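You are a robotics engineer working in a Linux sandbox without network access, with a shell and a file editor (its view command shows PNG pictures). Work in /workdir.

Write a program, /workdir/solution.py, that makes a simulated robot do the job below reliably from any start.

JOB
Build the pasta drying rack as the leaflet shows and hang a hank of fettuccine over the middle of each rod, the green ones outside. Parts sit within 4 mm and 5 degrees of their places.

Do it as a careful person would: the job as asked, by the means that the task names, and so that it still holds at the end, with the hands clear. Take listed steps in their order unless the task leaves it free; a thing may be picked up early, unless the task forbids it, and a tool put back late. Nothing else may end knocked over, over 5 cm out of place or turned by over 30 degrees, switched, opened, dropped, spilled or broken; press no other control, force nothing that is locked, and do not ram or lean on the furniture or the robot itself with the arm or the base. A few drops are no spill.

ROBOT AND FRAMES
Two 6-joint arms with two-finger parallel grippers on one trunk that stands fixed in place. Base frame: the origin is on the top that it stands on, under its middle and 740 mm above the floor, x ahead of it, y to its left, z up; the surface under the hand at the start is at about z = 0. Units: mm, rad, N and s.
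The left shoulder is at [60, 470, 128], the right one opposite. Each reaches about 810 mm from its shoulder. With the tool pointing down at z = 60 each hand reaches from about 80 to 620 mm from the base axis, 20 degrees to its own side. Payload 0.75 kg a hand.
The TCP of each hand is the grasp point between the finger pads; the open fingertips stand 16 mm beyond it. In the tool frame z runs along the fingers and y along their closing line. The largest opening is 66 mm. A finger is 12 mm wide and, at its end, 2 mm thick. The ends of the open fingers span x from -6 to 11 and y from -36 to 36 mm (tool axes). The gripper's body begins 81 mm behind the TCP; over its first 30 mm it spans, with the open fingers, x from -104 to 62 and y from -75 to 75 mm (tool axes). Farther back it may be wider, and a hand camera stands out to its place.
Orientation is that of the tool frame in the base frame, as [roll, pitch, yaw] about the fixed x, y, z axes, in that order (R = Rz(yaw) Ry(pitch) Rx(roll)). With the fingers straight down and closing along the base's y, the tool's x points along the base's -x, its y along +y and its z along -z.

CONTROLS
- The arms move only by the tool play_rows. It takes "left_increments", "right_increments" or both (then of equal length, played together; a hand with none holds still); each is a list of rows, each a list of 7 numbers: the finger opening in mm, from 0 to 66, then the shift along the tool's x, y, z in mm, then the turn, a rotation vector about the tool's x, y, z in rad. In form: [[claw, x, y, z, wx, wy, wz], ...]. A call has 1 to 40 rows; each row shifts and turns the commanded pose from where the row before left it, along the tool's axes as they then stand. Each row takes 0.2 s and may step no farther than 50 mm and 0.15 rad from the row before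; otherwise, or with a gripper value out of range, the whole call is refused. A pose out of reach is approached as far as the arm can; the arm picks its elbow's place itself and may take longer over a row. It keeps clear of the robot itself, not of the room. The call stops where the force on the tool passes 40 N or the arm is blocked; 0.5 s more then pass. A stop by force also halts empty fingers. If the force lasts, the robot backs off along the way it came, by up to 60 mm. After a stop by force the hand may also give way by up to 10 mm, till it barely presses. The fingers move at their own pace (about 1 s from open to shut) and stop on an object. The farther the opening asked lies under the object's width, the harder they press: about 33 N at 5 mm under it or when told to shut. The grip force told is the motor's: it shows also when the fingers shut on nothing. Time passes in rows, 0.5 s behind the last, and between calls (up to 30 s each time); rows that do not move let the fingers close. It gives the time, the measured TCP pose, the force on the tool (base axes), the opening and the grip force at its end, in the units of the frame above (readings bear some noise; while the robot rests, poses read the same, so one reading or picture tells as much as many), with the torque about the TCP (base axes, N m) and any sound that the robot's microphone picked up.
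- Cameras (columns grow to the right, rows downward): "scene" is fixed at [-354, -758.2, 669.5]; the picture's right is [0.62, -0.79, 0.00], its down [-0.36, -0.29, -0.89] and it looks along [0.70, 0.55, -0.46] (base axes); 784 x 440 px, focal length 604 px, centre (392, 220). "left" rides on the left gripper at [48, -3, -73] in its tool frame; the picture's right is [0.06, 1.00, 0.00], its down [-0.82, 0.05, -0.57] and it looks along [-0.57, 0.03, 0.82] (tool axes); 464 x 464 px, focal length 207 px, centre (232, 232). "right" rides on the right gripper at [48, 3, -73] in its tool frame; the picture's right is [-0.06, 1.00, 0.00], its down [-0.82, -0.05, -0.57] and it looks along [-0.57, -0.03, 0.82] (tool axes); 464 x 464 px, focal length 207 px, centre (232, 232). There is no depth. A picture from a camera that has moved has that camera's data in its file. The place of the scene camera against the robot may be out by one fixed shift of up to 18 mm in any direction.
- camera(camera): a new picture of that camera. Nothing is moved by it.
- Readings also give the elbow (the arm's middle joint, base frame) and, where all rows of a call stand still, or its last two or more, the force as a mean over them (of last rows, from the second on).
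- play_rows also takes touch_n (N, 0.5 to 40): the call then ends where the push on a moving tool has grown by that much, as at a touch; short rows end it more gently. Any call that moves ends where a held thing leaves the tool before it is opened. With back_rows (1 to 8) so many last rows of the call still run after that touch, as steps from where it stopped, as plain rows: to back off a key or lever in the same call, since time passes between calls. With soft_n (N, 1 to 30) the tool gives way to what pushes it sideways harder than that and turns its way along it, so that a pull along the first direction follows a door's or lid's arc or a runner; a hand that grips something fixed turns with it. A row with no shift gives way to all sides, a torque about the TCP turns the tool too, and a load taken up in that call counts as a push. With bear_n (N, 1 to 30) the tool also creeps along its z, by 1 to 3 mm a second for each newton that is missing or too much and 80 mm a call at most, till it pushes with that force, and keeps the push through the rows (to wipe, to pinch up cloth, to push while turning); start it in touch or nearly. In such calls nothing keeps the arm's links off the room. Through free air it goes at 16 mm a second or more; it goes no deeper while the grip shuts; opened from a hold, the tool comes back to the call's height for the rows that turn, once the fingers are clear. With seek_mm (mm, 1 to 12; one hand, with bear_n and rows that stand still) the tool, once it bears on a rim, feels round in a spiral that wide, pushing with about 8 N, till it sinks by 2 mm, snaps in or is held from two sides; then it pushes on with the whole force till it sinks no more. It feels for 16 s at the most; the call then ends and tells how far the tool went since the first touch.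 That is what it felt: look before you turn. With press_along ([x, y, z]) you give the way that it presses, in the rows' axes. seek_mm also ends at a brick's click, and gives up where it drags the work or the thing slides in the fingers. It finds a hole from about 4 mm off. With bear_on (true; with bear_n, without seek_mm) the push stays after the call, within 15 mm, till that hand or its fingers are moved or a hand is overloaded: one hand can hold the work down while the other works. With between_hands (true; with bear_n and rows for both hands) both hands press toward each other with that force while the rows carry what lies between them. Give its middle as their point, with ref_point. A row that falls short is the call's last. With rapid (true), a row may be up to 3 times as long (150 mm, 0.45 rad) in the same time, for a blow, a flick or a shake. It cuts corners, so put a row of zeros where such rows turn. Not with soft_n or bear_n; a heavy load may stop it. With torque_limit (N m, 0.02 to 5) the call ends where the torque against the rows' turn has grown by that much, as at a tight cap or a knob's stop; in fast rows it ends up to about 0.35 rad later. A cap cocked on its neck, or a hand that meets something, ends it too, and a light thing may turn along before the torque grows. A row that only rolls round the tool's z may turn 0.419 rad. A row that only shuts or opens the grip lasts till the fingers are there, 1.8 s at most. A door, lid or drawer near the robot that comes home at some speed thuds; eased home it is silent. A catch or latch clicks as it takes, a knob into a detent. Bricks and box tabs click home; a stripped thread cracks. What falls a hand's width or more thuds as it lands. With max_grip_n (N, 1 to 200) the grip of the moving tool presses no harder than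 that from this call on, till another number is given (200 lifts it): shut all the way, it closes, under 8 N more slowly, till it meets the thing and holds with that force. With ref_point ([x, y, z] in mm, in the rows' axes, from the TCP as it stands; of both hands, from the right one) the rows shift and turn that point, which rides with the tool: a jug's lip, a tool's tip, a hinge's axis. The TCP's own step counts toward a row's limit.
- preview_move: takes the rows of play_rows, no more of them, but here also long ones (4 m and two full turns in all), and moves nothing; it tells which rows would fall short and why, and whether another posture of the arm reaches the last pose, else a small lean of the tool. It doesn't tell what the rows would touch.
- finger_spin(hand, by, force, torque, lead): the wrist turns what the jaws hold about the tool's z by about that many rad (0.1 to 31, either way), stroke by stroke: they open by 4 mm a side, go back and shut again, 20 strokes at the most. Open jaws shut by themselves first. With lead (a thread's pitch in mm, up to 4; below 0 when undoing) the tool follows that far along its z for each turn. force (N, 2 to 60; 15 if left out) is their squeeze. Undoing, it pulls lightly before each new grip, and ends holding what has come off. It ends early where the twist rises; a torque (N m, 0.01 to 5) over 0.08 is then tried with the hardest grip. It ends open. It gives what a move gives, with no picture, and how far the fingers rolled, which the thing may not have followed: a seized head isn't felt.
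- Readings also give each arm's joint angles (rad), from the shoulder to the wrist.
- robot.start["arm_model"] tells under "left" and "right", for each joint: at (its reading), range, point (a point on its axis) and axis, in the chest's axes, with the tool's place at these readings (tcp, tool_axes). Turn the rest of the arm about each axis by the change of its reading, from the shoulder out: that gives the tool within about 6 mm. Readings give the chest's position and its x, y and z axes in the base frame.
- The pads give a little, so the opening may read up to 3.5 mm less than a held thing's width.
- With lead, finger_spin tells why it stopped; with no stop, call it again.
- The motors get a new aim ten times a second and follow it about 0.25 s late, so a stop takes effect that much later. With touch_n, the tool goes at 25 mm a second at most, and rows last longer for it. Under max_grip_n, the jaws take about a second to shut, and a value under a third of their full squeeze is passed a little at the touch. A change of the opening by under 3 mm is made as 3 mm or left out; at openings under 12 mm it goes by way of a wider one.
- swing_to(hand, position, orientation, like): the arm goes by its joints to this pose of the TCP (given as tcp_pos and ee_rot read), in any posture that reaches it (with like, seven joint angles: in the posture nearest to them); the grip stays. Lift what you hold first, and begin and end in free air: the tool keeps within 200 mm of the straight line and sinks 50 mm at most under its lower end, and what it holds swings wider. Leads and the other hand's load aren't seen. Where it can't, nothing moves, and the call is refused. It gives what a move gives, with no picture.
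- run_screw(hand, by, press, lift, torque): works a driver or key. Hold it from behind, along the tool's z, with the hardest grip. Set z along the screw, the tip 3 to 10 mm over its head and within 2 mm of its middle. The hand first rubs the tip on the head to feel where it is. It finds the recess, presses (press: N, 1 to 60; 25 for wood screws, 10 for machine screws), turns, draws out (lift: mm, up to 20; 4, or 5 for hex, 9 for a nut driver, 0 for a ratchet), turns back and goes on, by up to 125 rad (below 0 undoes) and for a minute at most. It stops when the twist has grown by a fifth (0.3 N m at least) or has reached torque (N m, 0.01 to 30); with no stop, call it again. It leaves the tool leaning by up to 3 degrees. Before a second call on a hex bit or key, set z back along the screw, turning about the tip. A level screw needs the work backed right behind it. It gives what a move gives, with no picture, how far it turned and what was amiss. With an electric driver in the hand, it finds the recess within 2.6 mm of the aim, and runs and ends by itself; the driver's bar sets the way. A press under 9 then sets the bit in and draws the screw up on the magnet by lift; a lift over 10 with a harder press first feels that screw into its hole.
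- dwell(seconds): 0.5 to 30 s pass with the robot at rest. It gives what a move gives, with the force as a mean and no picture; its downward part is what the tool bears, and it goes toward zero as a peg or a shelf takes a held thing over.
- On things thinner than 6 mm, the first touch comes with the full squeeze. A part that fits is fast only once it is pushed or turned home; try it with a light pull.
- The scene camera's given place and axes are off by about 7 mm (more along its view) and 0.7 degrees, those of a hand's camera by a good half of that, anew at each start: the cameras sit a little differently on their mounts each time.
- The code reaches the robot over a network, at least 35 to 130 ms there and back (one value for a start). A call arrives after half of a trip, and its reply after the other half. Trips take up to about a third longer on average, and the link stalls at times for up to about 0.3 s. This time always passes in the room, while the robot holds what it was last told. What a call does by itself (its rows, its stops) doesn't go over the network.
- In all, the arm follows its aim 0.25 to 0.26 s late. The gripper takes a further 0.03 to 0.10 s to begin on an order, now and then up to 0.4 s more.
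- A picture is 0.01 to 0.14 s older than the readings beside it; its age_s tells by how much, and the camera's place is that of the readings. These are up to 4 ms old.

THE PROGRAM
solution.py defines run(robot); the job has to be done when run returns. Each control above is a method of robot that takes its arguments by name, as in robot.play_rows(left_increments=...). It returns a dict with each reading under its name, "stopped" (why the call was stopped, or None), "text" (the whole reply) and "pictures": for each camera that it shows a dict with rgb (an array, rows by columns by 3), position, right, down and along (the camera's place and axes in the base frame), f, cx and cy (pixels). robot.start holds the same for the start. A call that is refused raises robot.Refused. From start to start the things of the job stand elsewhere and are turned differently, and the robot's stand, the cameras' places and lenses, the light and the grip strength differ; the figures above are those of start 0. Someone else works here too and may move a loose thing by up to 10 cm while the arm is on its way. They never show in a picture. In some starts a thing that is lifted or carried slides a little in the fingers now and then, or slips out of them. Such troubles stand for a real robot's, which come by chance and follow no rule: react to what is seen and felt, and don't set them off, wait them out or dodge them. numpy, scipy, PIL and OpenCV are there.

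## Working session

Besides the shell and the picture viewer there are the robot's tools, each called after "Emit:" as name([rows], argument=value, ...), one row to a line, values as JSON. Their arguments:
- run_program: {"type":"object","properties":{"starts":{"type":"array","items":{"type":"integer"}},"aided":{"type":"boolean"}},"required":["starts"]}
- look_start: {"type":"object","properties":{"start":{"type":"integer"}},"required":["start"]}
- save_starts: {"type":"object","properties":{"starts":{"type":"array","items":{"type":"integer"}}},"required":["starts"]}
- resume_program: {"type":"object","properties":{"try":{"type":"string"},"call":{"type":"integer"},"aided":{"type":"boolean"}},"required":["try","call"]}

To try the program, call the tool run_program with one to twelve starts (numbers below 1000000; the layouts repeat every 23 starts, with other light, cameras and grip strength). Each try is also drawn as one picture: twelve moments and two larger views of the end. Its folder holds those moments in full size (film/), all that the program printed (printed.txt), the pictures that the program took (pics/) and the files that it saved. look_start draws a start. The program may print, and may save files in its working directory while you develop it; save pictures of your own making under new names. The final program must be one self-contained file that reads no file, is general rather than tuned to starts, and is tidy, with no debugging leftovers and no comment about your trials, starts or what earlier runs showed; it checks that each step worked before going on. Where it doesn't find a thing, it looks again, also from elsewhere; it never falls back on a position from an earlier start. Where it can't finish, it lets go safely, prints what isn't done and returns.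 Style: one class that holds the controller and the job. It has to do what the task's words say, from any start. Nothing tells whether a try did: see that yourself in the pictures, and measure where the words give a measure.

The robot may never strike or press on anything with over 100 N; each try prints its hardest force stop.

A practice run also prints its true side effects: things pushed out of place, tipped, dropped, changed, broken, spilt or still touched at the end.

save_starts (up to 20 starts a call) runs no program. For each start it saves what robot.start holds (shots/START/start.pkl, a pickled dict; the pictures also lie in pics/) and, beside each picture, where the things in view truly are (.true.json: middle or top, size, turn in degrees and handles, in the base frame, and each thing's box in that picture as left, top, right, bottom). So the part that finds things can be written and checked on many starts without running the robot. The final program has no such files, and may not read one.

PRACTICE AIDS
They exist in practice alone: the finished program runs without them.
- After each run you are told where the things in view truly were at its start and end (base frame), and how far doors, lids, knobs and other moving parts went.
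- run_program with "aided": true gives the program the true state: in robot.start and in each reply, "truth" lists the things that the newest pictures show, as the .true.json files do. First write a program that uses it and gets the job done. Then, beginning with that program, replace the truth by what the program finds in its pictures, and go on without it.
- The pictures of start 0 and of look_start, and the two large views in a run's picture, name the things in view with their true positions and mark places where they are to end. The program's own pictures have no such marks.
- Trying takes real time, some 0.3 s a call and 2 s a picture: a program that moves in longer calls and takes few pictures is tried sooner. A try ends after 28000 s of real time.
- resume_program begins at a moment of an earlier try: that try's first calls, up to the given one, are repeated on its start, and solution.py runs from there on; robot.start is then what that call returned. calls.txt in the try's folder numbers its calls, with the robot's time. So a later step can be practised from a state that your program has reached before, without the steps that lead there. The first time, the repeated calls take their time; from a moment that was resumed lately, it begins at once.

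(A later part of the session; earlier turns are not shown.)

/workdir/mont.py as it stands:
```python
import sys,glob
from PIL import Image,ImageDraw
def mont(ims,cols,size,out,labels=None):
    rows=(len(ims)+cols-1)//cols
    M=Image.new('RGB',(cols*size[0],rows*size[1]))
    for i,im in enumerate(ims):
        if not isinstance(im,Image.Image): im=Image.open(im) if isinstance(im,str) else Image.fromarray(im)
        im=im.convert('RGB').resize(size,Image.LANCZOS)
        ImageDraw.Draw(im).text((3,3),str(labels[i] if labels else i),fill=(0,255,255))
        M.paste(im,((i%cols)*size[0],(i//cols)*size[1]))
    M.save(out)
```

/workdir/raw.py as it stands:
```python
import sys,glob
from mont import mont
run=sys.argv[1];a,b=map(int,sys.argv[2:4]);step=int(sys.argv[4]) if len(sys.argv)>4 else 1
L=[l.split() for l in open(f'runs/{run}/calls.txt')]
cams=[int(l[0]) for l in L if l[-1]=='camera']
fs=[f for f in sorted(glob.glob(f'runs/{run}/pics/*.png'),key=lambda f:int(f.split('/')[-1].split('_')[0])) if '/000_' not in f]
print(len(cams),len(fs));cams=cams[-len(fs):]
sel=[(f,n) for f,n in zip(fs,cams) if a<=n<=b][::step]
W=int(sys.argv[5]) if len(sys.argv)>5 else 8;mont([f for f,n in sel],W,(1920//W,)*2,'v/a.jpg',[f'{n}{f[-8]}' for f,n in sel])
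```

Emit:
run_program(starts=[315,317,330,331,332,333,334,335,336,337,339,340])

```text
start 315: the program ran to its end; ended at 347 s after 102 calls; force stops 0; side effects: none; picture: runs/044_start315/film.png
truly, at the start (base frame, mm): drying rack base middle [394.0, -52.0, 12.0], turned -75.0 degrees; rack post middle [417.0, 265.0, 101.0], turned -90.0 degrees; notched arm middle [327.0, -251.0, 17.0], turned -91.0 degrees; rack post middle [417.0, 170.0, 101.0], turned -90.0 degrees; notched arm middle [326.0, -311.0, 17.0], turned -91.0 degrees; drying rod middle [230.0, 245.0, 22.0], turned -90.0 degrees; spinach fettuccine hank middle [235.0, -398.0, 59.0], turned -91.0 degrees; drying rod middle [273.0, 245.0, 22.0], turned -90.0 degrees; egg fettuccine hank middle [295.0, -398.0, 59.0], turned -91.0 degrees; drying rod middle [316.0, 245.0, 22.0], turned -90.0 degrees; egg fettuccine hank middle [415.0, -400.0, 59.0], turned -91.0 degrees; drying rod middle [359.0, 245.0, 22.0], turned -90.0 degrees; spinach fettuccine hank middle [355.0, -399.0, 59.0], turned -91.0 degrees; rod tray middle [325.0, 245.0, 11.0], turned -90.0 degrees; pasta tray middle [326.0, -339.0, 12.0], turned -91.0 degrees
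truly, at the end (base frame, mm): drying rack base middle [391.0, -78.0, 12.0], turned -79.0 degrees; rack post middle [364.0, 371.0, 19.0], turned 99.0 degrees; notched arm middle [327.0, -251.0, 17.0], turned -91.0 degrees; rack post middle [418.0, -124.0, 35.0], turned -169.0 degrees; notched arm middle [326.0, -311.0, 17.0], turned -91.0 degrees; drying rod middle [221.0, 158.0, 22.0], turned -81.0 degrees; spinach fettuccine hank middle [235.0, -398.0, 59.0], turned -91.0 degrees; drying rod middle [263.0, 169.0, 22.0], turned -81.0 degrees; egg fettuccine hank middle [295.0, -399.0, 59.0], turned -91.0 degrees; drying rod middle [305.0, 172.0, 22.0], turned -81.0 degrees; egg fettuccine hank middle [415.0, -401.0, 59.0], turned -91.0 degrees; drying rod middle [348.0, 179.0, 22.0], turned -81.0 degrees; spinach fettuccine hank middle [355.0, -400.0, 59.0], turned -91.0 degrees; pasta tray middle [326.0, -340.0, 12.0], turned -91.0 degrees; leaflet middle [614.0, -384.0, 133.0], turned -90.0 degrees; rod tray middle [313.0, 184.0, 11.0], turned -81.0 degrees
plan [('lift', 'post'), ('in', 'yellow hank'), ('lift', 'green hank')]
45 FAULT ('lift', 'post')
49 Trouble: the post is not seen as it was in the fingers
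52 Trouble: there is no place to set the post down
55 Trouble: there is no place to set the post down
58 Trouble: there is no place to set the post down
61 Trouble: there is no place to set the post down
64 Trouble: there is no place to set the post down
66 Trouble: there is no place to set the post down
68 Trouble: there is no place to set the post down
69 Trouble: there is no place to set the post down
70 Trouble: there is no place to set the post down
71 Trouble: there is no place to set the post down
72 Trouble: there is no place to set the post down
73 Trouble: there is no place to set the post down
74 Trouble: there is no place to set the post down
75 Trouble: there is no place to set the post down
76 Trouble: there is no place to set the post down
77 Trouble: there is no place to set the post down
78 Trouble: there is no place to set the post down
79 Trouble: there is no place to set the post down
80 Trouble: there is no place to set the post down
81 Trouble: there is no place to set the post down
82 Trouble: there is no place to set the post down
83 Trouble: there is no place to set the post down
84 Trouble: there is no place to set the post down
85 Trouble: there is no place to set the post down
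86 Trouble: there is no place to set the post down
87 Trouble: there is no place to set the post down
88 Trouble: there is no place to set the post down
89 Trouble: there is no place to set the post down
90 Trouble: there is no place to set the post down
91 Trouble: there is no place to set the post down
92 Trouble: there is no place to set the post down
Not done: a post is not placed; a post is not placed; a bar is not placed; a bar is not placed; a rod is not placed; a rod is not placed; a rod is not placed; a rod is not placed; a yellow hank is not placed; a yellow hank is not placed; a green hank is not placed; a green hank is not placed.

start 317: the program ran to its end; ended at 761 s after 444 calls; force stops 0; side effects: none; picture: runs/044_start317/film.png
truly, at the start (base frame, mm): drying rack base middle [333.0, -105.0, 12.0], turned 138.0 degrees; rack post middle [417.0, 215.0, 101.0], turned -90.0 degrees; notched arm middle [323.0, -316.0, 17.0], turned -92.0 degrees; rack post middle [417.0, 120.0, 101.0], turned -90.0 degrees; notched arm middle [320.0, -376.0, 17.0], turned -92.0 degrees; drying rod middle [230.0, 195.0, 22.0], turned -90.0 degrees; spinach fettuccine hank middle [227.0, -460.0, 59.0], turned -92.0 degrees; drying rod middle [273.0, 195.0, 22.0], turned -90.0 degrees; egg fettuccine hank middle [287.0, -463.0, 59.0], turned -92.0 degrees; drying rod middle [316.0, 195.0, 22.0], turned -90.0 degrees; egg fettuccine hank middle [407.0, -467.0, 59.0], turned -92.0 degrees; drying rod middle [359.0, 195.0, 22.0], turned -90.0 degrees; spinach fettuccine hank middle [347.0, -465.0, 59.0], turned -92.0 degrees; pasta tray middle [319.0, -404.0, 12.0], turned -92.0 degrees; leaflet middle [617.0, -414.0, 133.0], turned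 -90.0 degrees; rod tray middle [325.0, 195.0, 11.0], turned -90.0 degrees
truly, at the end (base frame, mm): drying rack base middle [333.0, -106.0, 12.0], turned 138.0 degrees; rack post middle [262.0, -43.0, 101.0], turned -133.0 degrees; notched arm middle [403.0, -171.0, 182.0], turned -42.0 degrees; rack post middle [403.0, -171.0, 101.0], turned 138.0 degrees; notched arm middle [262.0, -43.0, 182.0], turned 138.0 degrees; drying rod middle [313.0, -129.0, 189.0], turned 138.0 degrees; spinach fettuccine hank middle [387.0, -48.0, 143.0], turned -42.0 degrees; drying rod middle [386.0, -47.0, 189.0], turned -42.0 degrees; egg fettuccine hank middle [313.0, -129.0, 143.0], turned -42.0 degrees; drying rod middle [353.0, -85.0, 189.0], turned 138.0 degrees; egg fettuccine hank middle [353.0, -85.0, 143.0], turned 138.0 degrees; drying rod middle [280.0, -166.0, 189.0], turned 138.0 degrees; spinach fettuccine hank middle [279.0, -166.0, 143.0], turned 138.0 degrees; pasta tray middle [319.0, -404.0, 12.0], turned -92.0 degrees; rod tray middle [325.0, 195.0, 11.0], turned -90.0 degrees; leaflet middle [617.0, -414.0, 133.0], turned -90.0 degrees
plan [('early', 'post'), ('early', 'bar'), ('early', 'yellow hank')]
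47 FAULT ('early', 'post')
113 FAULT ('early', 'bar')
115 Trouble: the bar has left the right hand
119 find bar
301 FAULT ('early', 'yellow hank')
The rack is built and the pasta hangs on it.

start 330: the program ran to its end; ended at 1653 s after 618 calls; force stops 0; side effects: none; picture: runs/044_start330/film.png
truly, at the start (base frame, mm): drying rack base middle [301.0, -181.0, 12.0], turned 169.0 degrees; rack post middle [417.0, 165.0, 101.0], turned -90.0 degrees; notched arm middle [325.0, -347.0, 17.0], turned -90.0 degrees; rack post middle [417.0, 70.0, 101.0], turned -90.0 degrees; notched arm middle [325.0, -407.0, 17.0], turned -90.0 degrees; drying rod middle [230.0, 145.0, 22.0], turned -90.0 degrees; spinach fettuccine hank middle [235.0, -495.0, 59.0], turned -90.0 degrees; drying rod middle [273.0, 145.0, 22.0], turned -90.0 degrees; egg fettuccine hank middle [295.0, -495.0, 59.0], turned -90.0 degrees; drying rod middle [316.0, 145.0, 22.0], turned -90.0 degrees; egg fettuccine hank middle [415.0, -495.0, 59.0], turned -90.0 degrees; drying rod middle [359.0, 145.0, 22.0], turned -90.0 degrees; spinach fettuccine hank middle [355.0, -495.0, 59.0], turned -90.0 degrees; pasta tray middle [325.0, -435.0, 12.0], turned -90.0 degrees; leaflet middle [610.0, -480.0, 133.0], turned -90.0 degrees; rod tray middle [325.0, 145.0, 11.0], turned -90.0 degrees
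truly, at the end (base frame, mm): drying rack base middle [301.0, -182.0, 12.0], turned 169.0 degrees; rack post middle [208.0, -164.0, 101.0], turned -101.0 degrees; notched arm middle [395.0, -200.0, 182.0], turned -11.0 degrees; rack post middle [395.0, -200.0, 101.0], turned 169.0 degrees; notched arm middle [209.0, -164.0, 182.0], turned -11.0 degrees; drying rod middle [296.0, -211.0, 189.0], turned 169.0 degrees; spinach fettuccine hank middle [286.0, -261.0, 143.0], turned 169.0 degrees; drying rod middle [285.0, -261.0, 189.0], turned 169.0 degrees; egg fettuccine hank middle [297.0, -212.0, 143.0], turned 169.0 degrees; drying rod middle [315.0, -104.0, 189.0], turned 169.0 degrees; egg fettuccine hank middle [307.0, -153.0, 143.0], turned -11.0 degrees; drying rod middle [307.0, -153.0, 189.0], turned 169.0 degrees; spinach fettuccine hank middle [216.0, -357.0, 35.0], turned -180.0 degrees; pasta tray middle [325.0, -435.0, 12.0], turned -90.0 degrees; leaflet middle [610.0, -480.0, 133.0], turned -90.0 degrees; rod tray middle [327.0, 147.0, 11.0], turned -89.0 degrees
plan [('early', 'post'), ('hover', 'rod'), ('in', 'green hank')]
44 FAULT ('early', 'post')
160 FAULT ('hover', 'rod')
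162 Trouble: the rod has left the left hand
166 find rod
368 FAULT ('in', 'green hank')
  !! 369 play_rows None ['heard: thud']
370 Trouble: the green hank has left the right hand
374 find green hank
419 Trouble: no grip takes a green hank to its place
421 find green hank
432 Trouble: no grip takes a green hank to its place
434 find green hank
445 Trouble: no grip takes a green hank to its place
447 find green hank
458 Trouble: no grip takes a green hank to its place
460 find green hank
471 Trouble: no grip takes a green hank to its place
473 find green hank
484 Trouble: no grip takes a green hank to its place
486 find green hank
497 Trouble: no grip takes a green hank to its place
499 find green hank
510 Trouble: no grip takes a green hank to its place
512 find green hank
523 Trouble: no grip takes a green hank to its place
525 find green hank
536 Trouble: no grip takes a green hank to its place
538 find green hank
549 Trouble: no grip takes a green hank to its place
551 find green hank
562 Trouble: no grip takes a green hank to its place
564 find green hank
575 Trouble: no grip takes a green hank to its place
577 find green hank
588 Trouble: no grip takes a green hank to its place
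590 find green hank
601 Trouble: no grip takes a green hank to its place
603 find green hank
Not done: a green hank is not placed.

start 331: the program ran to its end; ended at 876 s after 501 calls; force stops 0; side effects: none; picture: runs/044_start331/film.png
truly, at the start (base frame, mm): drying rack base middle [371.0, -29.0, 12.0], turned 156.0 degrees; rack post middle [417.0, 265.0, 101.0], turned -90.0 degrees; notched arm middle [325.0, -247.0, 17.0], turned -90.0 degrees; rack post middle [417.0, 170.0, 101.0], turned -90.0 degrees; notched arm middle [369.0, -186.0, 13.0], turned 95.0 degrees; drying rod middle [230.0, 245.0, 22.0], turned -90.0 degrees; spinach fettuccine hank middle [235.0, -395.0, 59.0], turned -90.0 degrees; drying rod middle [273.0, 245.0, 22.0], turned -90.0 degrees; egg fettuccine hank middle [295.0, -395.0, 59.0], turned -90.0 degrees; drying rod middle [316.0, 245.0, 22.0], turned -90.0 degrees; egg fettuccine hank middle [415.0, -395.0, 59.0], turned -90.0 degrees; drying rod middle [359.0, 245.0, 22.0], turned -90.0 degrees; spinach fettuccine hank middle [355.0, -395.0, 59.0], turned -90.0 degrees; rod tray middle [325.0, 245.0, 11.0], turned -90.0 degrees; pasta tray middle [325.0, -335.0, 12.0], turned -90.0 degrees
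truly, at the end (base frame, mm): drying rack base middle [371.0, -29.0, 12.0], turned 156.0 degrees; rack post middle [284.0, 9.0, 101.0], turned -114.0 degrees; notched arm middle [284.0, 9.0, 182.0], turned 156.0 degrees; rack post middle [458.0, -67.0, 101.0], turned -24.0 degrees; notched arm middle [458.0, -68.0, 182.0], turned -24.0 degrees; drying rod middle [404.0, 44.0, 189.0], turned -24.0 degrees; spinach fettuccine hank middle [403.0, 45.0, 143.0], turned 156.0 degrees; drying rod middle [339.0, -102.0, 189.0], turned -24.0 degrees; egg fettuccine hank middle [360.0, -57.0, 143.0], turned 156.0 degrees; drying rod middle [360.0, -57.0, 189.0], turned 156.0 degrees; egg fettuccine hank middle [385.0, -1.0, 143.0], turned 156.0 degrees; drying rod middle [383.0, -1.0, 189.0], turned 156.0 degrees; spinach fettuccine hank middle [339.0, -102.0, 143.0], turned 156.0 degrees; pasta tray middle [325.0, -335.0, 12.0], turned -90.0 degrees; rod tray middle [326.0, 245.0, 11.0], turned -90.0 degrees; leaflet middle [610.0, -380.0, 133.0], turned -90.0 degrees
plan [('early', 'post'), ('lift', 'bar'), ('lift', 'rod')]
35 find bar
53 FAULT ('early', 'post')
122 FAULT ('lift', 'bar')
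124 Trouble: the bar has left the right hand
128 find bar
148 setdown bar
223 FAULT ('lift', 'rod')
225 Trouble: the rod has left the left hand
229 find rod
The rack is built and the pasta hangs on it.

start 332: the program ran to its end; ended at 831 s after 498 calls; force stops 0; side effects: none; picture: runs/044_start332/film.png
truly, at the start (base frame, mm): drying rack base middle [298.0, -56.0, 12.0], turned -1.0 degrees; rack post middle [417.0, 265.0, 101.0], turned -90.0 degrees; notched arm middle [324.0, -251.0, 17.0], turned -92.0 degrees; rack post middle [417.0, 170.0, 101.0], turned -90.0 degrees; notched arm middle [322.0, -311.0, 17.0], turned -92.0 degrees; drying rod middle [230.0, 245.0, 22.0], turned -90.0 degrees; spinach fettuccine hank middle [229.0, -396.0, 59.0], turned -92.0 degrees; drying rod middle [273.0, 245.0, 22.0], turned -90.0 degrees; egg fettuccine hank middle [289.0, -398.0, 59.0], turned -92.0 degrees; drying rod middle [316.0, 245.0, 22.0], turned -90.0 degrees; egg fettuccine hank middle [409.0, -402.0, 59.0], turned -92.0 degrees; drying rod middle [359.0, 245.0, 22.0], turned -90.0 degrees; spinach fettuccine hank middle [349.0, -400.0, 59.0], turned -92.0 degrees; pasta tray middle [321.0, -339.0, 12.0], turned -92.0 degrees; rod tray middle [325.0, 245.0, 11.0], turned -90.0 degrees; leaflet middle [610.0, -380.0, 133.0], turned -90.0 degrees
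truly, at the end (base frame, mm): drying rack base middle [299.0, -57.0, 12.0], turned -1.0 degrees; rack post middle [393.0, -59.0, 101.0], turned -91.0 degrees; notched arm middle [204.0, -55.0, 182.0], turned 179.0 degrees; rack post middle [204.0, -54.0, 101.0], turned -91.0 degrees; notched arm middle [393.0, -59.0, 182.0], turned -1.0 degrees; drying rod middle [303.0, 23.0, 189.0], turned 179.0 degrees; spinach fettuccine hank middle [302.0, 23.0, 143.0], turned -1.0 degrees; drying rod middle [299.0, -137.0, 189.0], turned -1.0 degrees; egg fettuccine hank middle [297.0, -87.0, 143.0], turned 179.0 degrees; drying rod middle [297.0, -87.0, 189.0], turned 179.0 degrees; egg fettuccine hank middle [299.0, -27.0, 143.0], turned 179.0 degrees; drying rod middle [300.0, -27.0, 189.0], turned -1.0 degrees; spinach fettuccine hank middle [297.0, -137.0, 143.0], turned 179.0 degrees; pasta tray middle [321.0, -339.0, 12.0], turned -92.0 degrees; rod tray middle [324.0, 245.0, 11.0], turned -90.0 degrees; leaflet middle [610.0, -380.0, 133.0], turned -90.0 degrees
plan [('early', 'post'), ('lift', 'bar'), ('lift', 'rod')]
42 FAULT ('early', 'post')
108 FAULT ('lift', 'bar')
110 Trouble: the bar has left the right hand
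114 find bar
193 FAULT ('lift', 'rod')
195 Trouble: the rod has left the left hand
199 find rod
323 adjust rod
The rack is built and the pasta hangs on it.

start 333: the program ran to its end; ended at 968 s after 553 calls; force stops 0; side effects: none; picture: runs/044_start333/film.png
truly, at the start (base frame, mm): drying rack base middle [276.0, -26.0, 12.0], turned -26.0 degrees; rack post middle [417.0, 265.0, 101.0], turned -90.0 degrees; notched arm middle [331.0, -220.0, 17.0], turned -92.0 degrees; rack post middle [417.0, 170.0, 101.0], turned -90.0 degrees; notched arm middle [329.0, -280.0, 17.0], turned -92.0 degrees; drying rod middle [230.0, 245.0, 22.0], turned -90.0 degrees; spinach fettuccine hank middle [236.0, -365.0, 59.0], turned -92.0 degrees; drying rod middle [273.0, 245.0, 22.0], turned -90.0 degrees; egg fettuccine hank middle [292.0, -328.0, 59.0], turned -169.0 degrees; drying rod middle [316.0, 245.0, 22.0], turned -90.0 degrees; egg fettuccine hank middle [416.0, -371.0, 59.0], turned -92.0 degrees; drying rod middle [359.0, 245.0, 22.0], turned -90.0 degrees; spinach fettuccine hank middle [356.0, -369.0, 59.0], turned -92.0 degrees; pasta tray middle [328.0, -308.0, 12.0], turned -92.0 degrees; rod tray middle [325.0, 245.0, 11.0], turned -90.0 degrees; leaflet middle [610.0, -383.0, 133.0], turned -90.0 degrees
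truly, at the end (base frame, mm): drying rack base middle [276.0, -26.0, 12.0], turned -26.0 degrees; rack post middle [361.0, -68.0, 101.0], turned -116.0 degrees; notched arm middle [362.0, -68.0, 182.0], turned 154.0 degrees; rack post middle [191.0, 17.0, 101.0], turned -116.0 degrees; notched arm middle [191.0, 17.0, 182.0], turned 154.0 degrees; drying rod middle [288.0, 2.0, 189.0], turned -26.0 degrees; spinach fettuccine hank middle [240.0, -97.0, 143.0], turned 154.0 degrees; drying rod middle [263.0, -53.0, 189.0], turned 154.0 degrees; egg fettuccine hank middle [290.0, 2.0, 143.0], turned -26.0 degrees; drying rod middle [313.0, 45.0, 189.0], turned -26.0 degrees; egg fettuccine hank middle [262.0, -52.0, 143.0], turned -26.0 degrees; drying rod middle [241.0, -97.0, 189.0], turned -26.0 degrees; spinach fettuccine hank middle [312.0, 45.0, 143.0], turned -26.0 degrees; pasta tray middle [328.0, -308.0, 12.0], turned -92.0 degrees; rod tray middle [324.0, 245.0, 11.0], turned -90.0 degrees; leaflet middle [610.0, -383.0, 133.0], turned -90.0 degrees
plan [('lift', 'post'), ('lift', 'yellow hank')]
33 find yellow hank
52 FAULT ('lift', 'post')
  !! 114 play_rows stopped in row 8 (right hand): the held thing left the tool; the commanded pose is now the measured one []
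114 Trouble: the right arm was stopped: stopped in row 8 (right hand): the held thing left the tool; the commanded pose is now the measured one
118 find bar
219 redo
351 FAULT ('lift', 'yellow hank')
353 Trouble: the yellow hank has left the right hand
357 find yellow hank
447 setdown green hank
465 setdown green hank
The rack is built and the pasta hangs on it.

start 334: the program ran to its end; ended at 729 s after 479 calls; force stops 0; side effects: none; picture: runs/044_start334/film.png
truly, at the start (base frame, mm): drying rack base middle [249.0, -47.0, 12.0], turned 20.0 degrees; rack post middle [417.0, 265.0, 101.0], turned -90.0 degrees; notched arm middle [332.0, -232.0, 17.0], turned -95.0 degrees; rack post middle [417.0, 170.0, 101.0], turned -90.0 degrees; notched arm middle [327.0, -291.0, 17.0], turned -95.0 degrees; drying rod middle [230.0, 245.0, 22.0], turned -90.0 degrees; spinach fettuccine hank middle [229.0, -371.0, 59.0], turned -95.0 degrees; drying rod middle [273.0, 245.0, 22.0], turned -90.0 degrees; egg fettuccine hank middle [289.0, -376.0, 59.0], turned -95.0 degrees; drying rod middle [316.0, 245.0, 22.0], turned -90.0 degrees; egg fettuccine hank middle [409.0, -387.0, 59.0], turned -95.0 degrees; drying rod middle [359.0, 245.0, 22.0], turned -90.0 degrees; spinach fettuccine hank middle [349.0, -382.0, 59.0], turned -95.0 degrees; leaflet middle [613.0, -282.0, 133.0], turned -92.0 degrees; pasta tray middle [324.0, -319.0, 12.0], turned -95.0 degrees; rod tray middle [325.0, 245.0, 11.0], turned -90.0 degrees
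truly, at the end (base frame, mm): drying rack base middle [248.0, -45.0, 12.0], turned 19.0 degrees; rack post middle [158.0, -76.0, 101.0], turned -161.0 degrees; notched arm middle [158.0, -76.0, 182.0], turned -161.0 degrees; rack post middle [338.0, -15.0, 101.0], turned -161.0 degrees; notched arm middle [338.0, -15.0, 182.0], turned 19.0 degrees; drying rod middle [239.0, -16.0, 189.0], turned -161.0 degrees; spinach fettuccine hank middle [275.0, -120.0, 143.0], turned 19.0 degrees; drying rod middle [258.0, -74.0, 189.0], turned -161.0 degrees; egg fettuccine hank middle [258.0, -74.0, 143.0], turned 19.0 degrees; drying rod middle [224.0, 30.0, 189.0], turned -161.0 degrees; egg fettuccine hank middle [238.0, -17.0, 143.0], turned 19.0 degrees; drying rod middle [274.0, -121.0, 189.0], turned 19.0 degrees; spinach fettuccine hank middle [223.0, 30.0, 143.0], turned 19.0 degrees; pasta tray middle [324.0, -319.0, 12.0], turned -95.0 degrees; rod tray middle [325.0, 245.0, 11.0], turned -90.0 degrees; leaflet middle [613.0, -282.0, 133.0], turned -92.0 degrees
plan [('early', 'post'), ('early', 'rod'), ('early', 'green hank')]
40 FAULT ('early', 'post')
185 FAULT ('early', 'rod')
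187 Trouble: the rod has left the left hand
191 find rod
409 FAULT ('early', 'green hank')
The rack is built and the pasta hangs on it.

start 335: the program ran to its end; ended at 914 s after 509 calls; force stops 0; side effects: none; picture: runs/044_start335/film.png
truly, at the start (base frame, mm): drying rack base middle [367.0, -35.0, 12.0], turned -16.0 degrees; rack post middle [415.0, 278.0, 101.0], turned -85.0 degrees; notched arm middle [325.0, -247.0, 17.0], turned -90.0 degrees; rack post middle [423.0, 183.0, 101.0], turned -85.0 degrees; notched arm middle [325.0, -307.0, 17.0], turned -90.0 degrees; drying rod middle [230.0, 242.0, 22.0], turned -85.0 degrees; spinach fettuccine hank middle [235.0, -395.0, 59.0], turned -90.0 degrees; drying rod middle [273.0, 245.0, 22.0], turned -85.0 degrees; egg fettuccine hank middle [295.0, -395.0, 59.0], turned -90.0 degrees; drying rod middle [316.0, 249.0, 22.0], turned -85.0 degrees; egg fettuccine hank middle [493.0, -396.0, 39.0], turned -90.0 degrees; drying rod middle [359.0, 253.0, 22.0], turned -85.0 degrees; spinach fettuccine hank middle [355.0, -395.0, 59.0], turned -90.0 degrees; pasta tray middle [325.0, -335.0, 12.0], turned -90.0 degrees; leaflet middle [610.0, -380.0, 133.0], turned -90.0 degrees; rod tray middle [325.0, 250.0, 11.0], turned -85.0 degrees
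truly, at the end (base frame, mm): drying rack base middle [367.0, -35.0, 12.0], turned -16.0 degrees; rack post middle [459.0, -61.0, 101.0], turned -16.0 degrees; notched arm middle [277.0, -9.0, 182.0], turned 164.0 degrees; rack post middle [276.0, -9.0, 101.0], turned -106.0 degrees; notched arm middle [459.0, -61.0, 182.0], turned 164.0 degrees; drying rod middle [374.0, -5.0, 189.0], turned 164.0 degrees; spinach fettuccine hank middle [389.0, 42.0, 143.0], turned 164.0 degrees; drying rod middle [357.0, -63.0, 189.0], turned 164.0 degrees; egg fettuccine hank middle [375.0, -5.0, 143.0], turned 164.0 degrees; drying rod middle [390.0, 42.0, 189.0], turned -16.0 degrees; egg fettuccine hank middle [358.0, -64.0, 143.0], turned -16.0 degrees; drying rod middle [346.0, -112.0, 189.0], turned -16.0 degrees; spinach fettuccine hank middle [347.0, -112.0, 143.0], turned -16.0 degrees; pasta tray middle [325.0, -335.0, 12.0], turned -90.0 degrees; rod tray middle [325.0, 250.0, 11.0], turned -85.0 degrees; leaflet middle [610.0, -380.0, 133.0], turned -90.0 degrees
plan [('early', 'post'), ('early', 'rod'), ('early', 'green hank')]
35 find yellow hank
53 FAULT ('early', 'post')
175 FAULT ('early', 'rod')
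177 Trouble: the rod has left the left hand
181 find rod
303 setdown yellow hank
382 adjust rod
415 FAULT ('early', 'green hank')
417 Trouble: the green hank has left the right hand
421 find green hank
The rack is built and the pasta hangs on it.

start 336: the program ran to its end; ended at 763 s after 464 calls; force stops 0; side effects: none; picture: runs/044_start336/film.png
truly, at the start (base frame, mm): drying rack base middle [281.0, -48.0, 12.0], turned 95.0 degrees; rack post middle [417.0, 265.0, 101.0], turned -90.0 degrees; notched arm middle [325.0, -247.0, 17.0], turned -90.0 degrees; rack post middle [417.0, 170.0, 101.0], turned -90.0 degrees; notched arm middle [325.0, -307.0, 17.0], turned -90.0 degrees; drying rod middle [230.0, 245.0, 22.0], turned -90.0 degrees; spinach fettuccine hank middle [235.0, -395.0, 59.0], turned -90.0 degrees; drying rod middle [273.0, 245.0, 22.0], turned -90.0 degrees; egg fettuccine hank middle [295.0, -395.0, 59.0], turned -90.0 degrees; drying rod middle [316.0, 245.0, 22.0], turned -90.0 degrees; egg fettuccine hank middle [415.0, -395.0, 59.0], turned -90.0 degrees; drying rod middle [359.0, 245.0, 22.0], turned -90.0 degrees; spinach fettuccine hank middle [355.0, -395.0, 59.0], turned -90.0 degrees; rod tray middle [325.0, 245.0, 11.0], turned -90.0 degrees; pasta tray middle [325.0, -335.0, 12.0], turned -90.0 degrees
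truly, at the end (base frame, mm): drying rack base middle [281.0, -48.0, 12.0], turned 95.0 degrees; rack post middle [290.0, -143.0, 101.0], turned -85.0 degrees; notched arm middle [290.0, -143.0, 182.0], turned -85.0 degrees; rack post middle [272.0, 46.0, 101.0], turned -85.0 degrees; notched arm middle [272.0, 46.0, 182.0], turned 95.0 degrees; drying rod middle [361.0, -42.0, 189.0], turned 95.0 degrees; spinach fettuccine hank middle [202.0, -57.0, 143.0], turned 95.0 degrees; drying rod middle [202.0, -58.0, 189.0], turned 95.0 degrees; egg fettuccine hank middle [252.0, -52.0, 143.0], turned 95.0 degrees; drying rod middle [311.0, -47.0, 189.0], turned 95.0 degrees; egg fettuccine hank middle [311.0, -47.0, 143.0], turned -85.0 degrees; drying rod middle [252.0, -52.0, 189.0], turned 95.0 degrees; spinach fettuccine hank middle [361.0, -43.0, 143.0], turned -85.0 degrees; pasta tray middle [325.0, -335.0, 12.0], turned -90.0 degrees; rod tray middle [325.0, 245.0, 11.0], turned -90.0 degrees; leaflet middle [613.0, -373.0, 133.0], turned -91.0 degrees
plan [('early', 'post'), ('early', 'bar'), ('early', 'yellow hank')]
42 FAULT ('early', 'post')
106 FAULT ('early', 'bar')
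108 Trouble: the bar has left the right hand
112 find bar
291 FAULT ('early', 'yellow hank')
434 adjust yellow hank
The rack is built and the pasta hangs on it.

start 337: the program ran to its end; ended at 883 s after 556 calls; force stops 0; side effects: none; picture: runs/044_start337/film.png
truly, at the start (base frame, mm): drying rack base middle [253.0, -43.0, 12.0], turned -96.0 degrees; rack post middle [422.0, 266.0, 101.0], turned -91.0 degrees; notched arm middle [326.0, -237.0, 17.0], turned -90.0 degrees; rack post middle [421.0, 171.0, 101.0], turned -91.0 degrees; notched arm middle [326.0, -297.0, 17.0], turned -90.0 degrees; drying rod middle [235.0, 249.0, 22.0], turned -91.0 degrees; spinach fettuccine hank middle [236.0, -385.0, 59.0], turned -90.0 degrees; drying rod middle [278.0, 248.0, 22.0], turned -91.0 degrees; egg fettuccine hank middle [296.0, -385.0, 59.0], turned -90.0 degrees; drying rod middle [321.0, 248.0, 22.0], turned -91.0 degrees; egg fettuccine hank middle [416.0, -385.0, 59.0], turned -90.0 degrees; drying rod middle [364.0, 247.0, 22.0], turned -91.0 degrees; spinach fettuccine hank middle [356.0, -385.0, 59.0], turned -90.0 degrees; rod tray middle [330.0, 248.0, 11.0], turned -91.0 degrees; pasta tray middle [326.0, -325.0, 12.0], turned -90.0 degrees; leaflet middle [614.0, -429.0, 133.0], turned -88.0 degrees
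truly, at the end (base frame, mm): drying rack base middle [253.0, -43.0, 12.0], turned -96.0 degrees; rack post middle [243.0, -137.0, 101.0], turned -97.0 degrees; notched arm middle [243.0, -137.0, 182.0], turned 83.0 degrees; rack post middle [264.0, 51.0, 101.0], turned -96.0 degrees; notched arm middle [264.0, 51.0, 182.0], turned 84.0 degrees; drying rod middle [334.0, -50.0, 189.0], turned 84.0 degrees; spinach fettuccine hank middle [334.0, -50.0, 143.0], turned 84.0 degrees; drying rod middle [174.0, -34.0, 189.0], turned 84.0 degrees; egg fettuccine hank middle [284.0, -46.0, 143.0], turned 84.0 degrees; drying rod middle [284.0, -44.0, 189.0], turned 84.0 degrees; egg fettuccine hank middle [224.0, -41.0, 143.0], turned -96.0 degrees; drying rod middle [224.0, -41.0, 189.0], turned 84.0 degrees; spinach fettuccine hank middle [174.0, -34.0, 143.0], turned -96.0 degrees; pasta tray middle [326.0, -325.0, 12.0], turned -90.0 degrees; rod tray middle [329.0, 248.0, 11.0], turned -91.0 degrees; leaflet middle [614.0, -429.0, 133.0], turned -88.0 degrees
plan [('early', 'post'), ('hover', 'rod'), ('in', 'green hank')]
42 FAULT ('early', 'post')
171 FAULT ('hover', 'rod')
173 Trouble: the rod has left the left hand
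177 find rod
268 adjust rod
299 adjust rod
325 adjust rod
422 adjust rod
468 FAULT ('in', 'green hank')
  !! 469 play_rows None ['heard: thud']
470 Trouble: the green hank has left the right hand
474 find green hank
525 adjust green hank
The rack is built and the pasta hangs on it.

start 339: the program ran to its end; ended at 1707 s after 815 calls; force stops 0; side effects: none; picture: runs/044_start339/film.png
truly, at the start (base frame, mm): drying rack base middle [350.0, -48.0, 12.0], turned 125.0 degrees; rack post middle [417.0, 265.0, 101.0], turned -90.0 degrees; notched arm middle [323.0, -250.0, 17.0], turned -91.0 degrees; rack post middle [417.0, 170.0, 101.0], turned -90.0 degrees; notched arm middle [322.0, -310.0, 17.0], turned -91.0 degrees; drying rod middle [230.0, 245.0, 22.0], turned -90.0 degrees; spinach fettuccine hank middle [231.0, -397.0, 59.0], turned -91.0 degrees; drying rod middle [273.0, 245.0, 22.0], turned -90.0 degrees; egg fettuccine hank middle [291.0, -397.0, 59.0], turned -91.0 degrees; drying rod middle [316.0, 245.0, 22.0], turned -90.0 degrees; egg fettuccine hank middle [411.0, -398.0, 59.0], turned -91.0 degrees; drying rod middle [359.0, 245.0, 22.0], turned -90.0 degrees; spinach fettuccine hank middle [351.0, -398.0, 59.0], turned -91.0 degrees; pasta tray middle [322.0, -338.0, 12.0], turned -91.0 degrees; leaflet middle [610.0, -391.0, 133.0], turned -91.0 degrees; rod tray middle [325.0, 245.0, 11.0], turned -90.0 degrees
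truly, at the end (base frame, mm): drying rack base middle [350.0, -50.0, 12.0], turned 125.0 degrees; rack post middle [405.0, -128.0, 101.0], turned -145.0 degrees; notched arm middle [404.0, -128.0, 182.0], turned 125.0 degrees; rack post middle [296.0, 27.0, 101.0], turned -145.0 degrees; notched arm middle [296.0, 27.0, 182.0], turned 125.0 degrees; drying rod middle [327.0, -70.0, 189.0], turned 125.0 degrees; spinach fettuccine hank middle [231.0, -397.0, 59.0], turned -91.0 degrees; drying rod middle [375.0, -34.0, 189.0], turned 125.0 degrees; egg fettuccine hank middle [377.0, -8.0, 36.0], turned 34.0 degrees; drying rod middle [286.0, -99.0, 189.0], turned -55.0 degrees; egg fettuccine hank middle [333.0, -80.0, 143.0], turned -55.0 degrees; drying rod middle [416.0, -6.0, 189.0], turned -55.0 degrees; spinach fettuccine hank middle [351.0, -398.0, 59.0], turned -91.0 degrees; pasta tray middle [322.0, -338.0, 12.0], turned -91.0 degrees; rod tray middle [371.0, 231.0, 11.0], turned -90.0 degrees; leaflet middle [610.0, -391.0, 133.0], turned -91.0 degrees
plan [('lift', 'post'), ('in', 'yellow hank'), ('lift', 'green hank')]
41 FAULT ('lift', 'post')
54 Trouble: the left arm cannot reach its aim
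78 find rod
85 Trouble: the rod tray is not where it was
87 find rod tray
94 find rod
354 adjust rod
400 FAULT ('in', 'yellow hank')
402 Trouble: the yellow hank has left the right hand
406 find yellow hank
413 Trouble: a yellow hank is not to be seen
415 find yellow hank
422 Trouble: a yellow hank is not to be seen
424 find yellow hank
431 Trouble: a yellow hank is not to be seen
433 find yellow hank
440 Trouble: a yellow hank is not to be seen
464 Trouble: the yellow hank has left the right hand
468 find yellow hank
516 adjust yellow hank
520 Trouble: the yellow hank is not where it was
522 find yellow hank
543 Trouble: the rod is not where it was
546 find rod
562 Trouble: the yellow hank is not seen as it was in the fingers
565 setdown yellow hank
579 adjust rod
607 adjust rod
  !! 680 play_rows stopped in row 6 (right hand): the held thing left the tool; the commanded pose is now the measured one ['heard: thud']
680 Trouble: the right arm was stopped: stopped in row 6 (right hand): the held thing left the tool; the commanded pose is now the measured one
684 find yellow hank
695 Trouble: there is no yellow hank left to take
697 find yellow hank
704 Trouble: a yellow hank is not to be seen
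706 find yellow hank
717 Trouble: no grip takes a yellow hank to its place
719 find yellow hank
730 Trouble: no grip takes a yellow hank to its place
732 find yellow hank
743 Trouble: no grip takes a yellow hank to its place
745 find yellow hank
756 Trouble: no grip takes a yellow hank to its place
758 find yellow hank
769 Trouble: no grip takes a yellow hank to its place
771 find yellow hank
782 Trouble: no grip takes a yellow hank to its place
784 find yellow hank
795 Trouble: no grip takes a yellow hank to its place
797 find yellow hank
808 Trouble: no grip takes a yellow hank to its place
Not done: a yellow hank is not quite in its place; a yellow hank is not placed; a green hank is not placed; a green hank is not placed.

start 340: the program ran to its end; ended at 770 s after 451 calls; force stops 0; side effects: none; picture: runs/044_start340/film.png
truly, at the start (base frame, mm): drying rack base middle [333.0, -105.0, 12.0], turned 138.0 degrees; rack post middle [417.0, 215.0, 101.0], turned -90.0 degrees; notched arm middle [323.0, -316.0, 17.0], turned -92.0 degrees; rack post middle [417.0, 120.0, 101.0], turned -90.0 degrees; notched arm middle [320.0, -376.0, 17.0], turned -92.0 degrees; drying rod middle [230.0, 195.0, 22.0], turned -90.0 degrees; spinach fettuccine hank middle [228.0, -460.0, 59.0], turned -92.0 degrees; drying rod middle [273.0, 195.0, 22.0], turned -90.0 degrees; egg fettuccine hank middle [287.0, -463.0, 59.0], turned -92.0 degrees; drying rod middle [316.0, 195.0, 22.0], turned -90.0 degrees; egg fettuccine hank middle [407.0, -467.0, 59.0], turned -92.0 degrees; drying rod middle [359.0, 195.0, 22.0], turned -90.0 degrees; spinach fettuccine hank middle [347.0, -465.0, 59.0], turned -92.0 degrees; rod tray middle [325.0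, 195.0, 11.0], turned -90.0 degrees; pasta tray middle [319.0, -404.0, 12.0], turned -92.0 degrees; leaflet middle [618.0, -414.0, 133.0], turned -90.0 degrees
truly, at the end (base frame, mm): drying rack base middle [333.0, -105.0, 12.0], turned 138.0 degrees; rack post middle [262.0, -42.0, 101.0], turned -132.0 degrees; notched arm middle [404.0, -168.0, 182.0], turned -42.0 degrees; rack post middle [404.0, -168.0, 101.0], turned 138.0 degrees; notched arm middle [262.0, -42.0, 182.0], turned 138.0 degrees; drying rod middle [312.0, -126.0, 189.0], turned 138.0 degrees; spinach fettuccine hank middle [278.0, -164.0, 143.0], turned 138.0 degrees; drying rod middle [386.0, -44.0, 189.0], turned -42.0 degrees; egg fettuccine hank middle [314.0, -127.0, 143.0], turned -42.0 degrees; drying rod middle [353.0, -82.0, 189.0], turned 138.0 degrees; egg fettuccine hank middle [353.0, -82.0, 143.0], turned 138.0 degrees; drying rod middle [278.0, -163.0, 189.0], turned 138.0 degrees; spinach fettuccine hank middle [387.0, -45.0, 143.0], turned 138.0 degrees; pasta tray middle [319.0, -404.0, 12.0], turned -92.0 degrees; leaflet middle [618.0, -414.0, 133.0], turned -90.0 degrees; rod tray middle [325.0, 195.0, 11.0], turned -90.0 degrees
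plan [('lift', 'post'), ('lift', 'yellow hank')]
45 FAULT ('lift', 'post')
286 FAULT ('lift', 'yellow hank')
288 Trouble: the yellow hank has left the right hand
292 find yellow hank
The rack is built and the pasta hangs on it.
```

```bash
cd /workdir && grep -A26 -m1 "PICK post" runs/044_start315/log.txt | cut -c1-170; echo; grep -A26 -m1 "PICK post" runs/044_start339/log.txt | cut -c1-170; echo;  grep -A14 -m1 "PICK post" runs/044_start340/log.txt | cut -c1-170; grep -A14 -m1 "PICK post" runs/044_start333/log.txt | cut -c1-170; python3 raw.py 044_start315 38 56 1 6; cp v/a.jpg v/b.jpg; python3 raw.py 044_start339 34 60 1 6
```

```text
35 PICK post r w22 l75 c0.5+0.0 at [418. 171. 102.] t 115.0 cpu 58
37   look r ro76/35 ro68/20 ro76/55 ro83/70 ro82/89 po97/95
39   look r ro98/23 ro66/13 ro68/20 ro91/60 ro86/73 po93/115
45   look r ro81/18 ro75/24 ro77/30 ro88/31 po*92/103
45 held 21.1 [ 0.4 -0.5  4.5  0.8  0.2 -0.4]
45 FAULT ('lift', 'post')
47 INSERT r w22 l75 c0.1+0.0 at [ 419. -144.  101.] swing [0. 0.]
49 TROUBLE the post is not seen as it was in the fingers
52 TROUBLE there is no place to set the post down
55 TROUBLE there is no place to set the post down
58 TROUBLE there is no place to set the post down
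61 TROUBLE there is no place to set the post down
64 TROUBLE there is no place to set the post down
66 TROUBLE there is no place to set the post down
68 TROUBLE there is no place to set the post down
69 TROUBLE there is no place to set the post down
70 TROUBLE there is no place to set the post down
71 TROUBLE there is no place to set the post down
72 TROUBLE there is no place to set the post down
73 TROUBLE there is no place to set the post down
74 TROUBLE there is no place to set the post down
75 TROUBLE there is no place to set the post down
76 TROUBLE there is no place to set the post down
77 TROUBLE there is no place to set the post down
78 TROUBLE there is no place to set the post down
79 TROUBLE there is no place to set the post down
80 TROUBLE there is no place to set the post down

33 PICK post l w22 l45 c0.0+0.0 at [418. 259. 101.] t 101.3 cpu 48
35   look l ba94/41 ro99/32 ro100/32 ro98/47 ro92/57 ro83/60 po93/100
37   look l ba92/42 ro98/25 ro86/23 ro93/32 ro93/44 ro88/46 po91/122
41   look l ba93/51 ro77/17 ro97/20 ro93/23 ro94/28 ro91/30 po*96/136
41 held 21.3 [-0.1  0.   1.6  0.1 -0.  -0.5]
41 FAULT ('lift', 'post')
43 INSERT l w22 l45 c0.4+0.0 at [ 405. -131.  101.] swing [0. 0.]
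45   look l ba100/28 le100/63 pa79/36 ba94/121 ba94/131 po*77/93 gr94/44 ye84/48 ye75/35
47   look r ba90/124 le100/38 pa76/52 ba74/65 po*80/34
48   at [-4.1  3.5 24.7] miss [-1.   0.4 -7.5] F [  8. -19.   0.]
49   look l le100/77 pa96/29 ba91/79 ba99/62 po*94/76 gr91/47 ye95/18 ye84/41
50   look r ba93/127 le100/38 ro48/13 pa74/52 ba76/61 po*85/35
51   at [-4.2  2.7 22.7] miss [-1.4 -0.2 -4.4] F [  7. -17.  -2.]
52   at [-2.1  2.  24.5] miss [ 0.5 -0.6 -1.4] F [  4. -12.  -3.]
53   at [-0.9  1.8 20.8] miss [ 1.2 -0.3  4. ] F [-3.  6.  1.]
54   at [ 4.2 -0.6 19. ] miss [0.5 3.1 2.8] F [-4. 13. -1.]
54 TROUBLE the left arm cannot reach its aim
57 STAGE-IN-SEAT l w22 l65 c0.7+0.5 at [295.  22. 101.] swing [0. 0.]
59   look l pa100/24 ba91/62 ba96/44 po*98/71
61   look r ba99/55 ro72/42 ro66/26 ro36/27 ro47/25 po*97/120 po27/18
62   at [-187.1    2.8   30.9] miss [ 0.4  0.3 -1.1] F [10. -9. -1.]
63   look l pa98/20 ba99/40 ba84/20 po*98/79
64   look r ba98/50 ro56/35 ro45/27 po*95/120 po31/15 ro48/25 ro39/27
65   at [-187.9    3.7   26.8] miss [-0.4  1.2 -0.3] F [-9.  8. -2.]
66   at [-187.5    2.7   26.3] miss [0.  0.3 0.3] F [-8.  8. -2.]
67   at [-188.     1.    17.8] miss [-0.3 -1.4  1. ] F [-4.  3.  5.]
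68   at [-190.1   -1.1   14.6] miss [ 3.3  2.3 -1.9] F [12. -9. -4.]

37 PICK post r w22 l60 c0.3+0.0 at [414. 123. 101.] t 127.5 cpu 68
39   look r ro90/42 ro76/51 ro85/64 ro78/85 ro77/85 po83/102
41   look r ro83/29 ro90/36 ro83/54 ro84/78 ro85/80 po85/132
45   look r ro92/17 ro89/27 ro86/39 ro88/50 ro87/54 po*99/107
45 held 21.0 [ 1.2  0.1  0.9 -0.3 -0.4  0.8]
45 FAULT ('lift', 'post')
47 INSERT r w22 l60 c0.3+0.0 at [ 403. -166.  101.] swing [0. 0.]
51   look r le100/88 pa100/22 ba96/70 ba97/47 po*75/113 gr87/24 ye83/45
53   look l ba87/80 pa87/15 ba86/65 ba79/37 po*88/44
54   at [ 5.1  4.  37.8] miss [7.1 2.1 6.2] F [6. 7. 5.]
55   look r ba92/37 le100/63 pa99/29 ba97/89 ba96/64 po*80/130 gr69/15 ye79/31
56   look l ba93/82 pa100/12 ba88/65 ba82/37 po*95/55
57   at [-4.1  0.3 22.7] miss [-1.3 -2.6 -4.2] F [ 4.  4. -2.]
58   at [-4.2  2.2 23.1] miss [-1.4 -0.5 -3. ] F [ 5.  5. -2.]
59   at [-3.4  4.2 26.5] miss [-1.1  1.8  1.3] F [ 2.  1. -6.]
44 PICK post l w22 l45 c0.0+0.0 at [417. 266. 101.] t 143.3 cpu 72
46   look l ba100/53 ro97/29 ro94/32 ro94/46 ro83/53 ro84/56 po94/103
48   look l ba100/47 ro99/22 ro86/21 ro90/30 ro82/38 ro75/40 po93/131
52   look l ba98/66 ro98/17 ro96/20 ro92/24 ro92/27 ro95/28 po*98/127
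52 held 21.1 [ 0.1  0.1  0.9  0.6 -0.1  0.9]
52 FAULT ('lift', 'post')
54 INSERT l w22 l45 c0.1+0.0 at [360. -66. 100.] swing [0. 0.]
56   look l ba100/41 le100/27 pa97/55 ba87/77 ba90/48 po*70/111 gr86/14 ye77/23
58   look r ba88/145 ro98/32 pa100/25 ro92/14 ro77/34 ro87/37 ba88/110 po*94/36 po100/12
59   at [-1.5  0.8 26.9] miss [ 1.4 -2.1 -4.9] F [ 12. -13.   0.]
60   look l ba100/41 pa97/49 ba90/60 ba93/32 po*91/106
61   look r ba97/138 ro99/31 pa100/25 ro80/35 ro76/37 ba89/110 po*95/34 po100/12
62   at [-1.8  3.2 26.9] miss [ 0.7  0.7 -0.1] F [-10.  10.  -3.]
63   at [-4.   4.4 21. ] miss [-1.9  2.3  3.7] F [ 5. -4.  8.]
64   at [ 2.9 -2.7 15.9] miss [-0.6  0.9 -0.2] F [ 11. -12.   0.]
24 24
308 308
```

View /workdir/v/a.jpg

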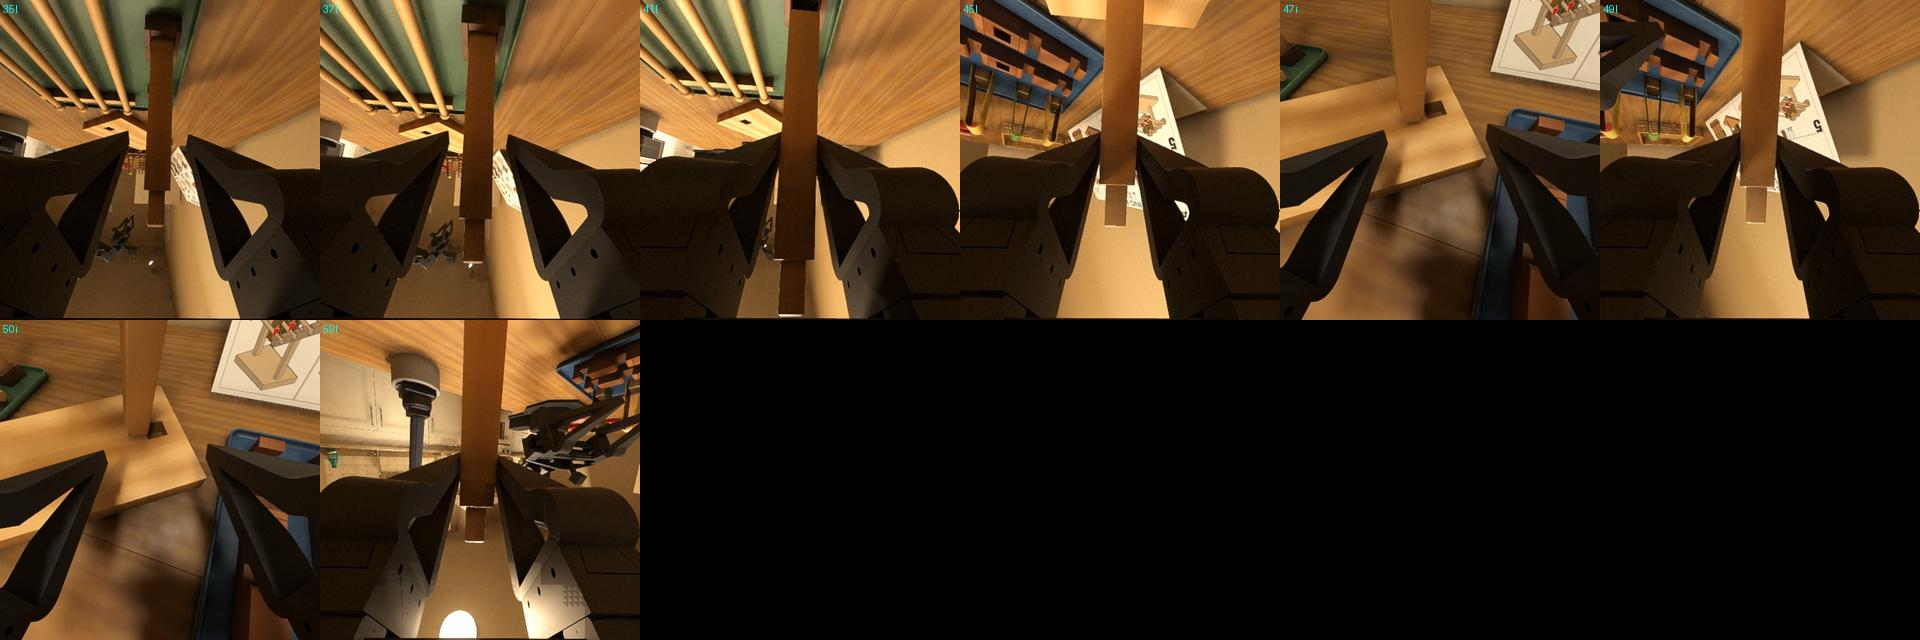

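View /workdir/v/b.jpg

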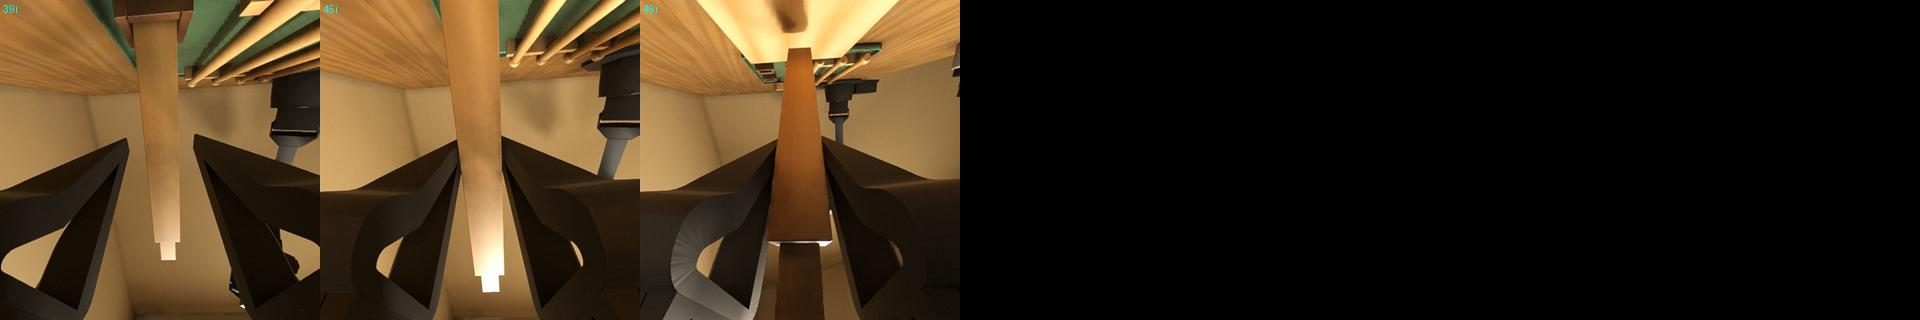

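```bash
cd /workdir && grep -n "green\|FAULT" runs/044_start330/log.txt | sed -n 1,40p | cut -c1-150 | grep -v truth | head -24; python3 raw.py 044_start330 366 386 1 5
```

```text
22:24   recognise green hank 0 True 1.29/0.86 (226,-495,60 y-90 t0)
23:24   recognise green hank 0 True 1.34/0.87 (347,-494,59 y-91 t1)
38:44 FAULT ('early', 'post')
132:160 FAULT ('hover', 'rod')
284:350 PICK green hank r w22 l1f c0.4+0.0 at [ 345. -500.   58.] t 619.0 cpu 137
298:368 FAULT ('in', 'green hank')
299:370 TROUBLE the green hank has left the right hand
300:374 FIND green hank (274,-277,243 y169 t15)
304:381   recognise green hank 130 True 1.23/0.83 (206,-360,34 y177 t97)
307:385   recognise green hank 15 True 1.31/0.87 (206,-360,35 y-8 t95)
309:385 PICK green hank r w22 l15 c0.4+0.0 at [ 226. -497.   59.] t 702.5 cpu 166
336:419 TROUBLE no grip takes a green hank to its place
337:421 FIND green hank (207,-359,34 y1 t97)
341:428   recognise green hank 130 True 1.34/0.85 (207,-361,36 y-10 t94)
344:432   recognise green hank 15 True 1.37/0.87 (208,-359,36 y-7 t95)
346:432 TROUBLE no grip takes a green hank to its place
347:434 FIND green hank (207,-359,35 y1 t97)
351:441   recognise green hank 130 True 1.38/0.88 (207,-359,33 y0 t96)
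354:445   recognise green hank 15 True 1.39/0.89 (207,-359,35 y-6 t96)
356:445 TROUBLE no grip takes a green hank to its place
357:447 FIND green hank (207,-359,35 y1 t97)
361:454   recognise green hank 130 True 1.41/0.91 (207,-359,33 y1 t96)
364:458   recognise green hank 15 True 1.39/0.89 (207,-359,35 y3 t97)
366:458 TROUBLE no grip takes a green hank to its place
233 233
```

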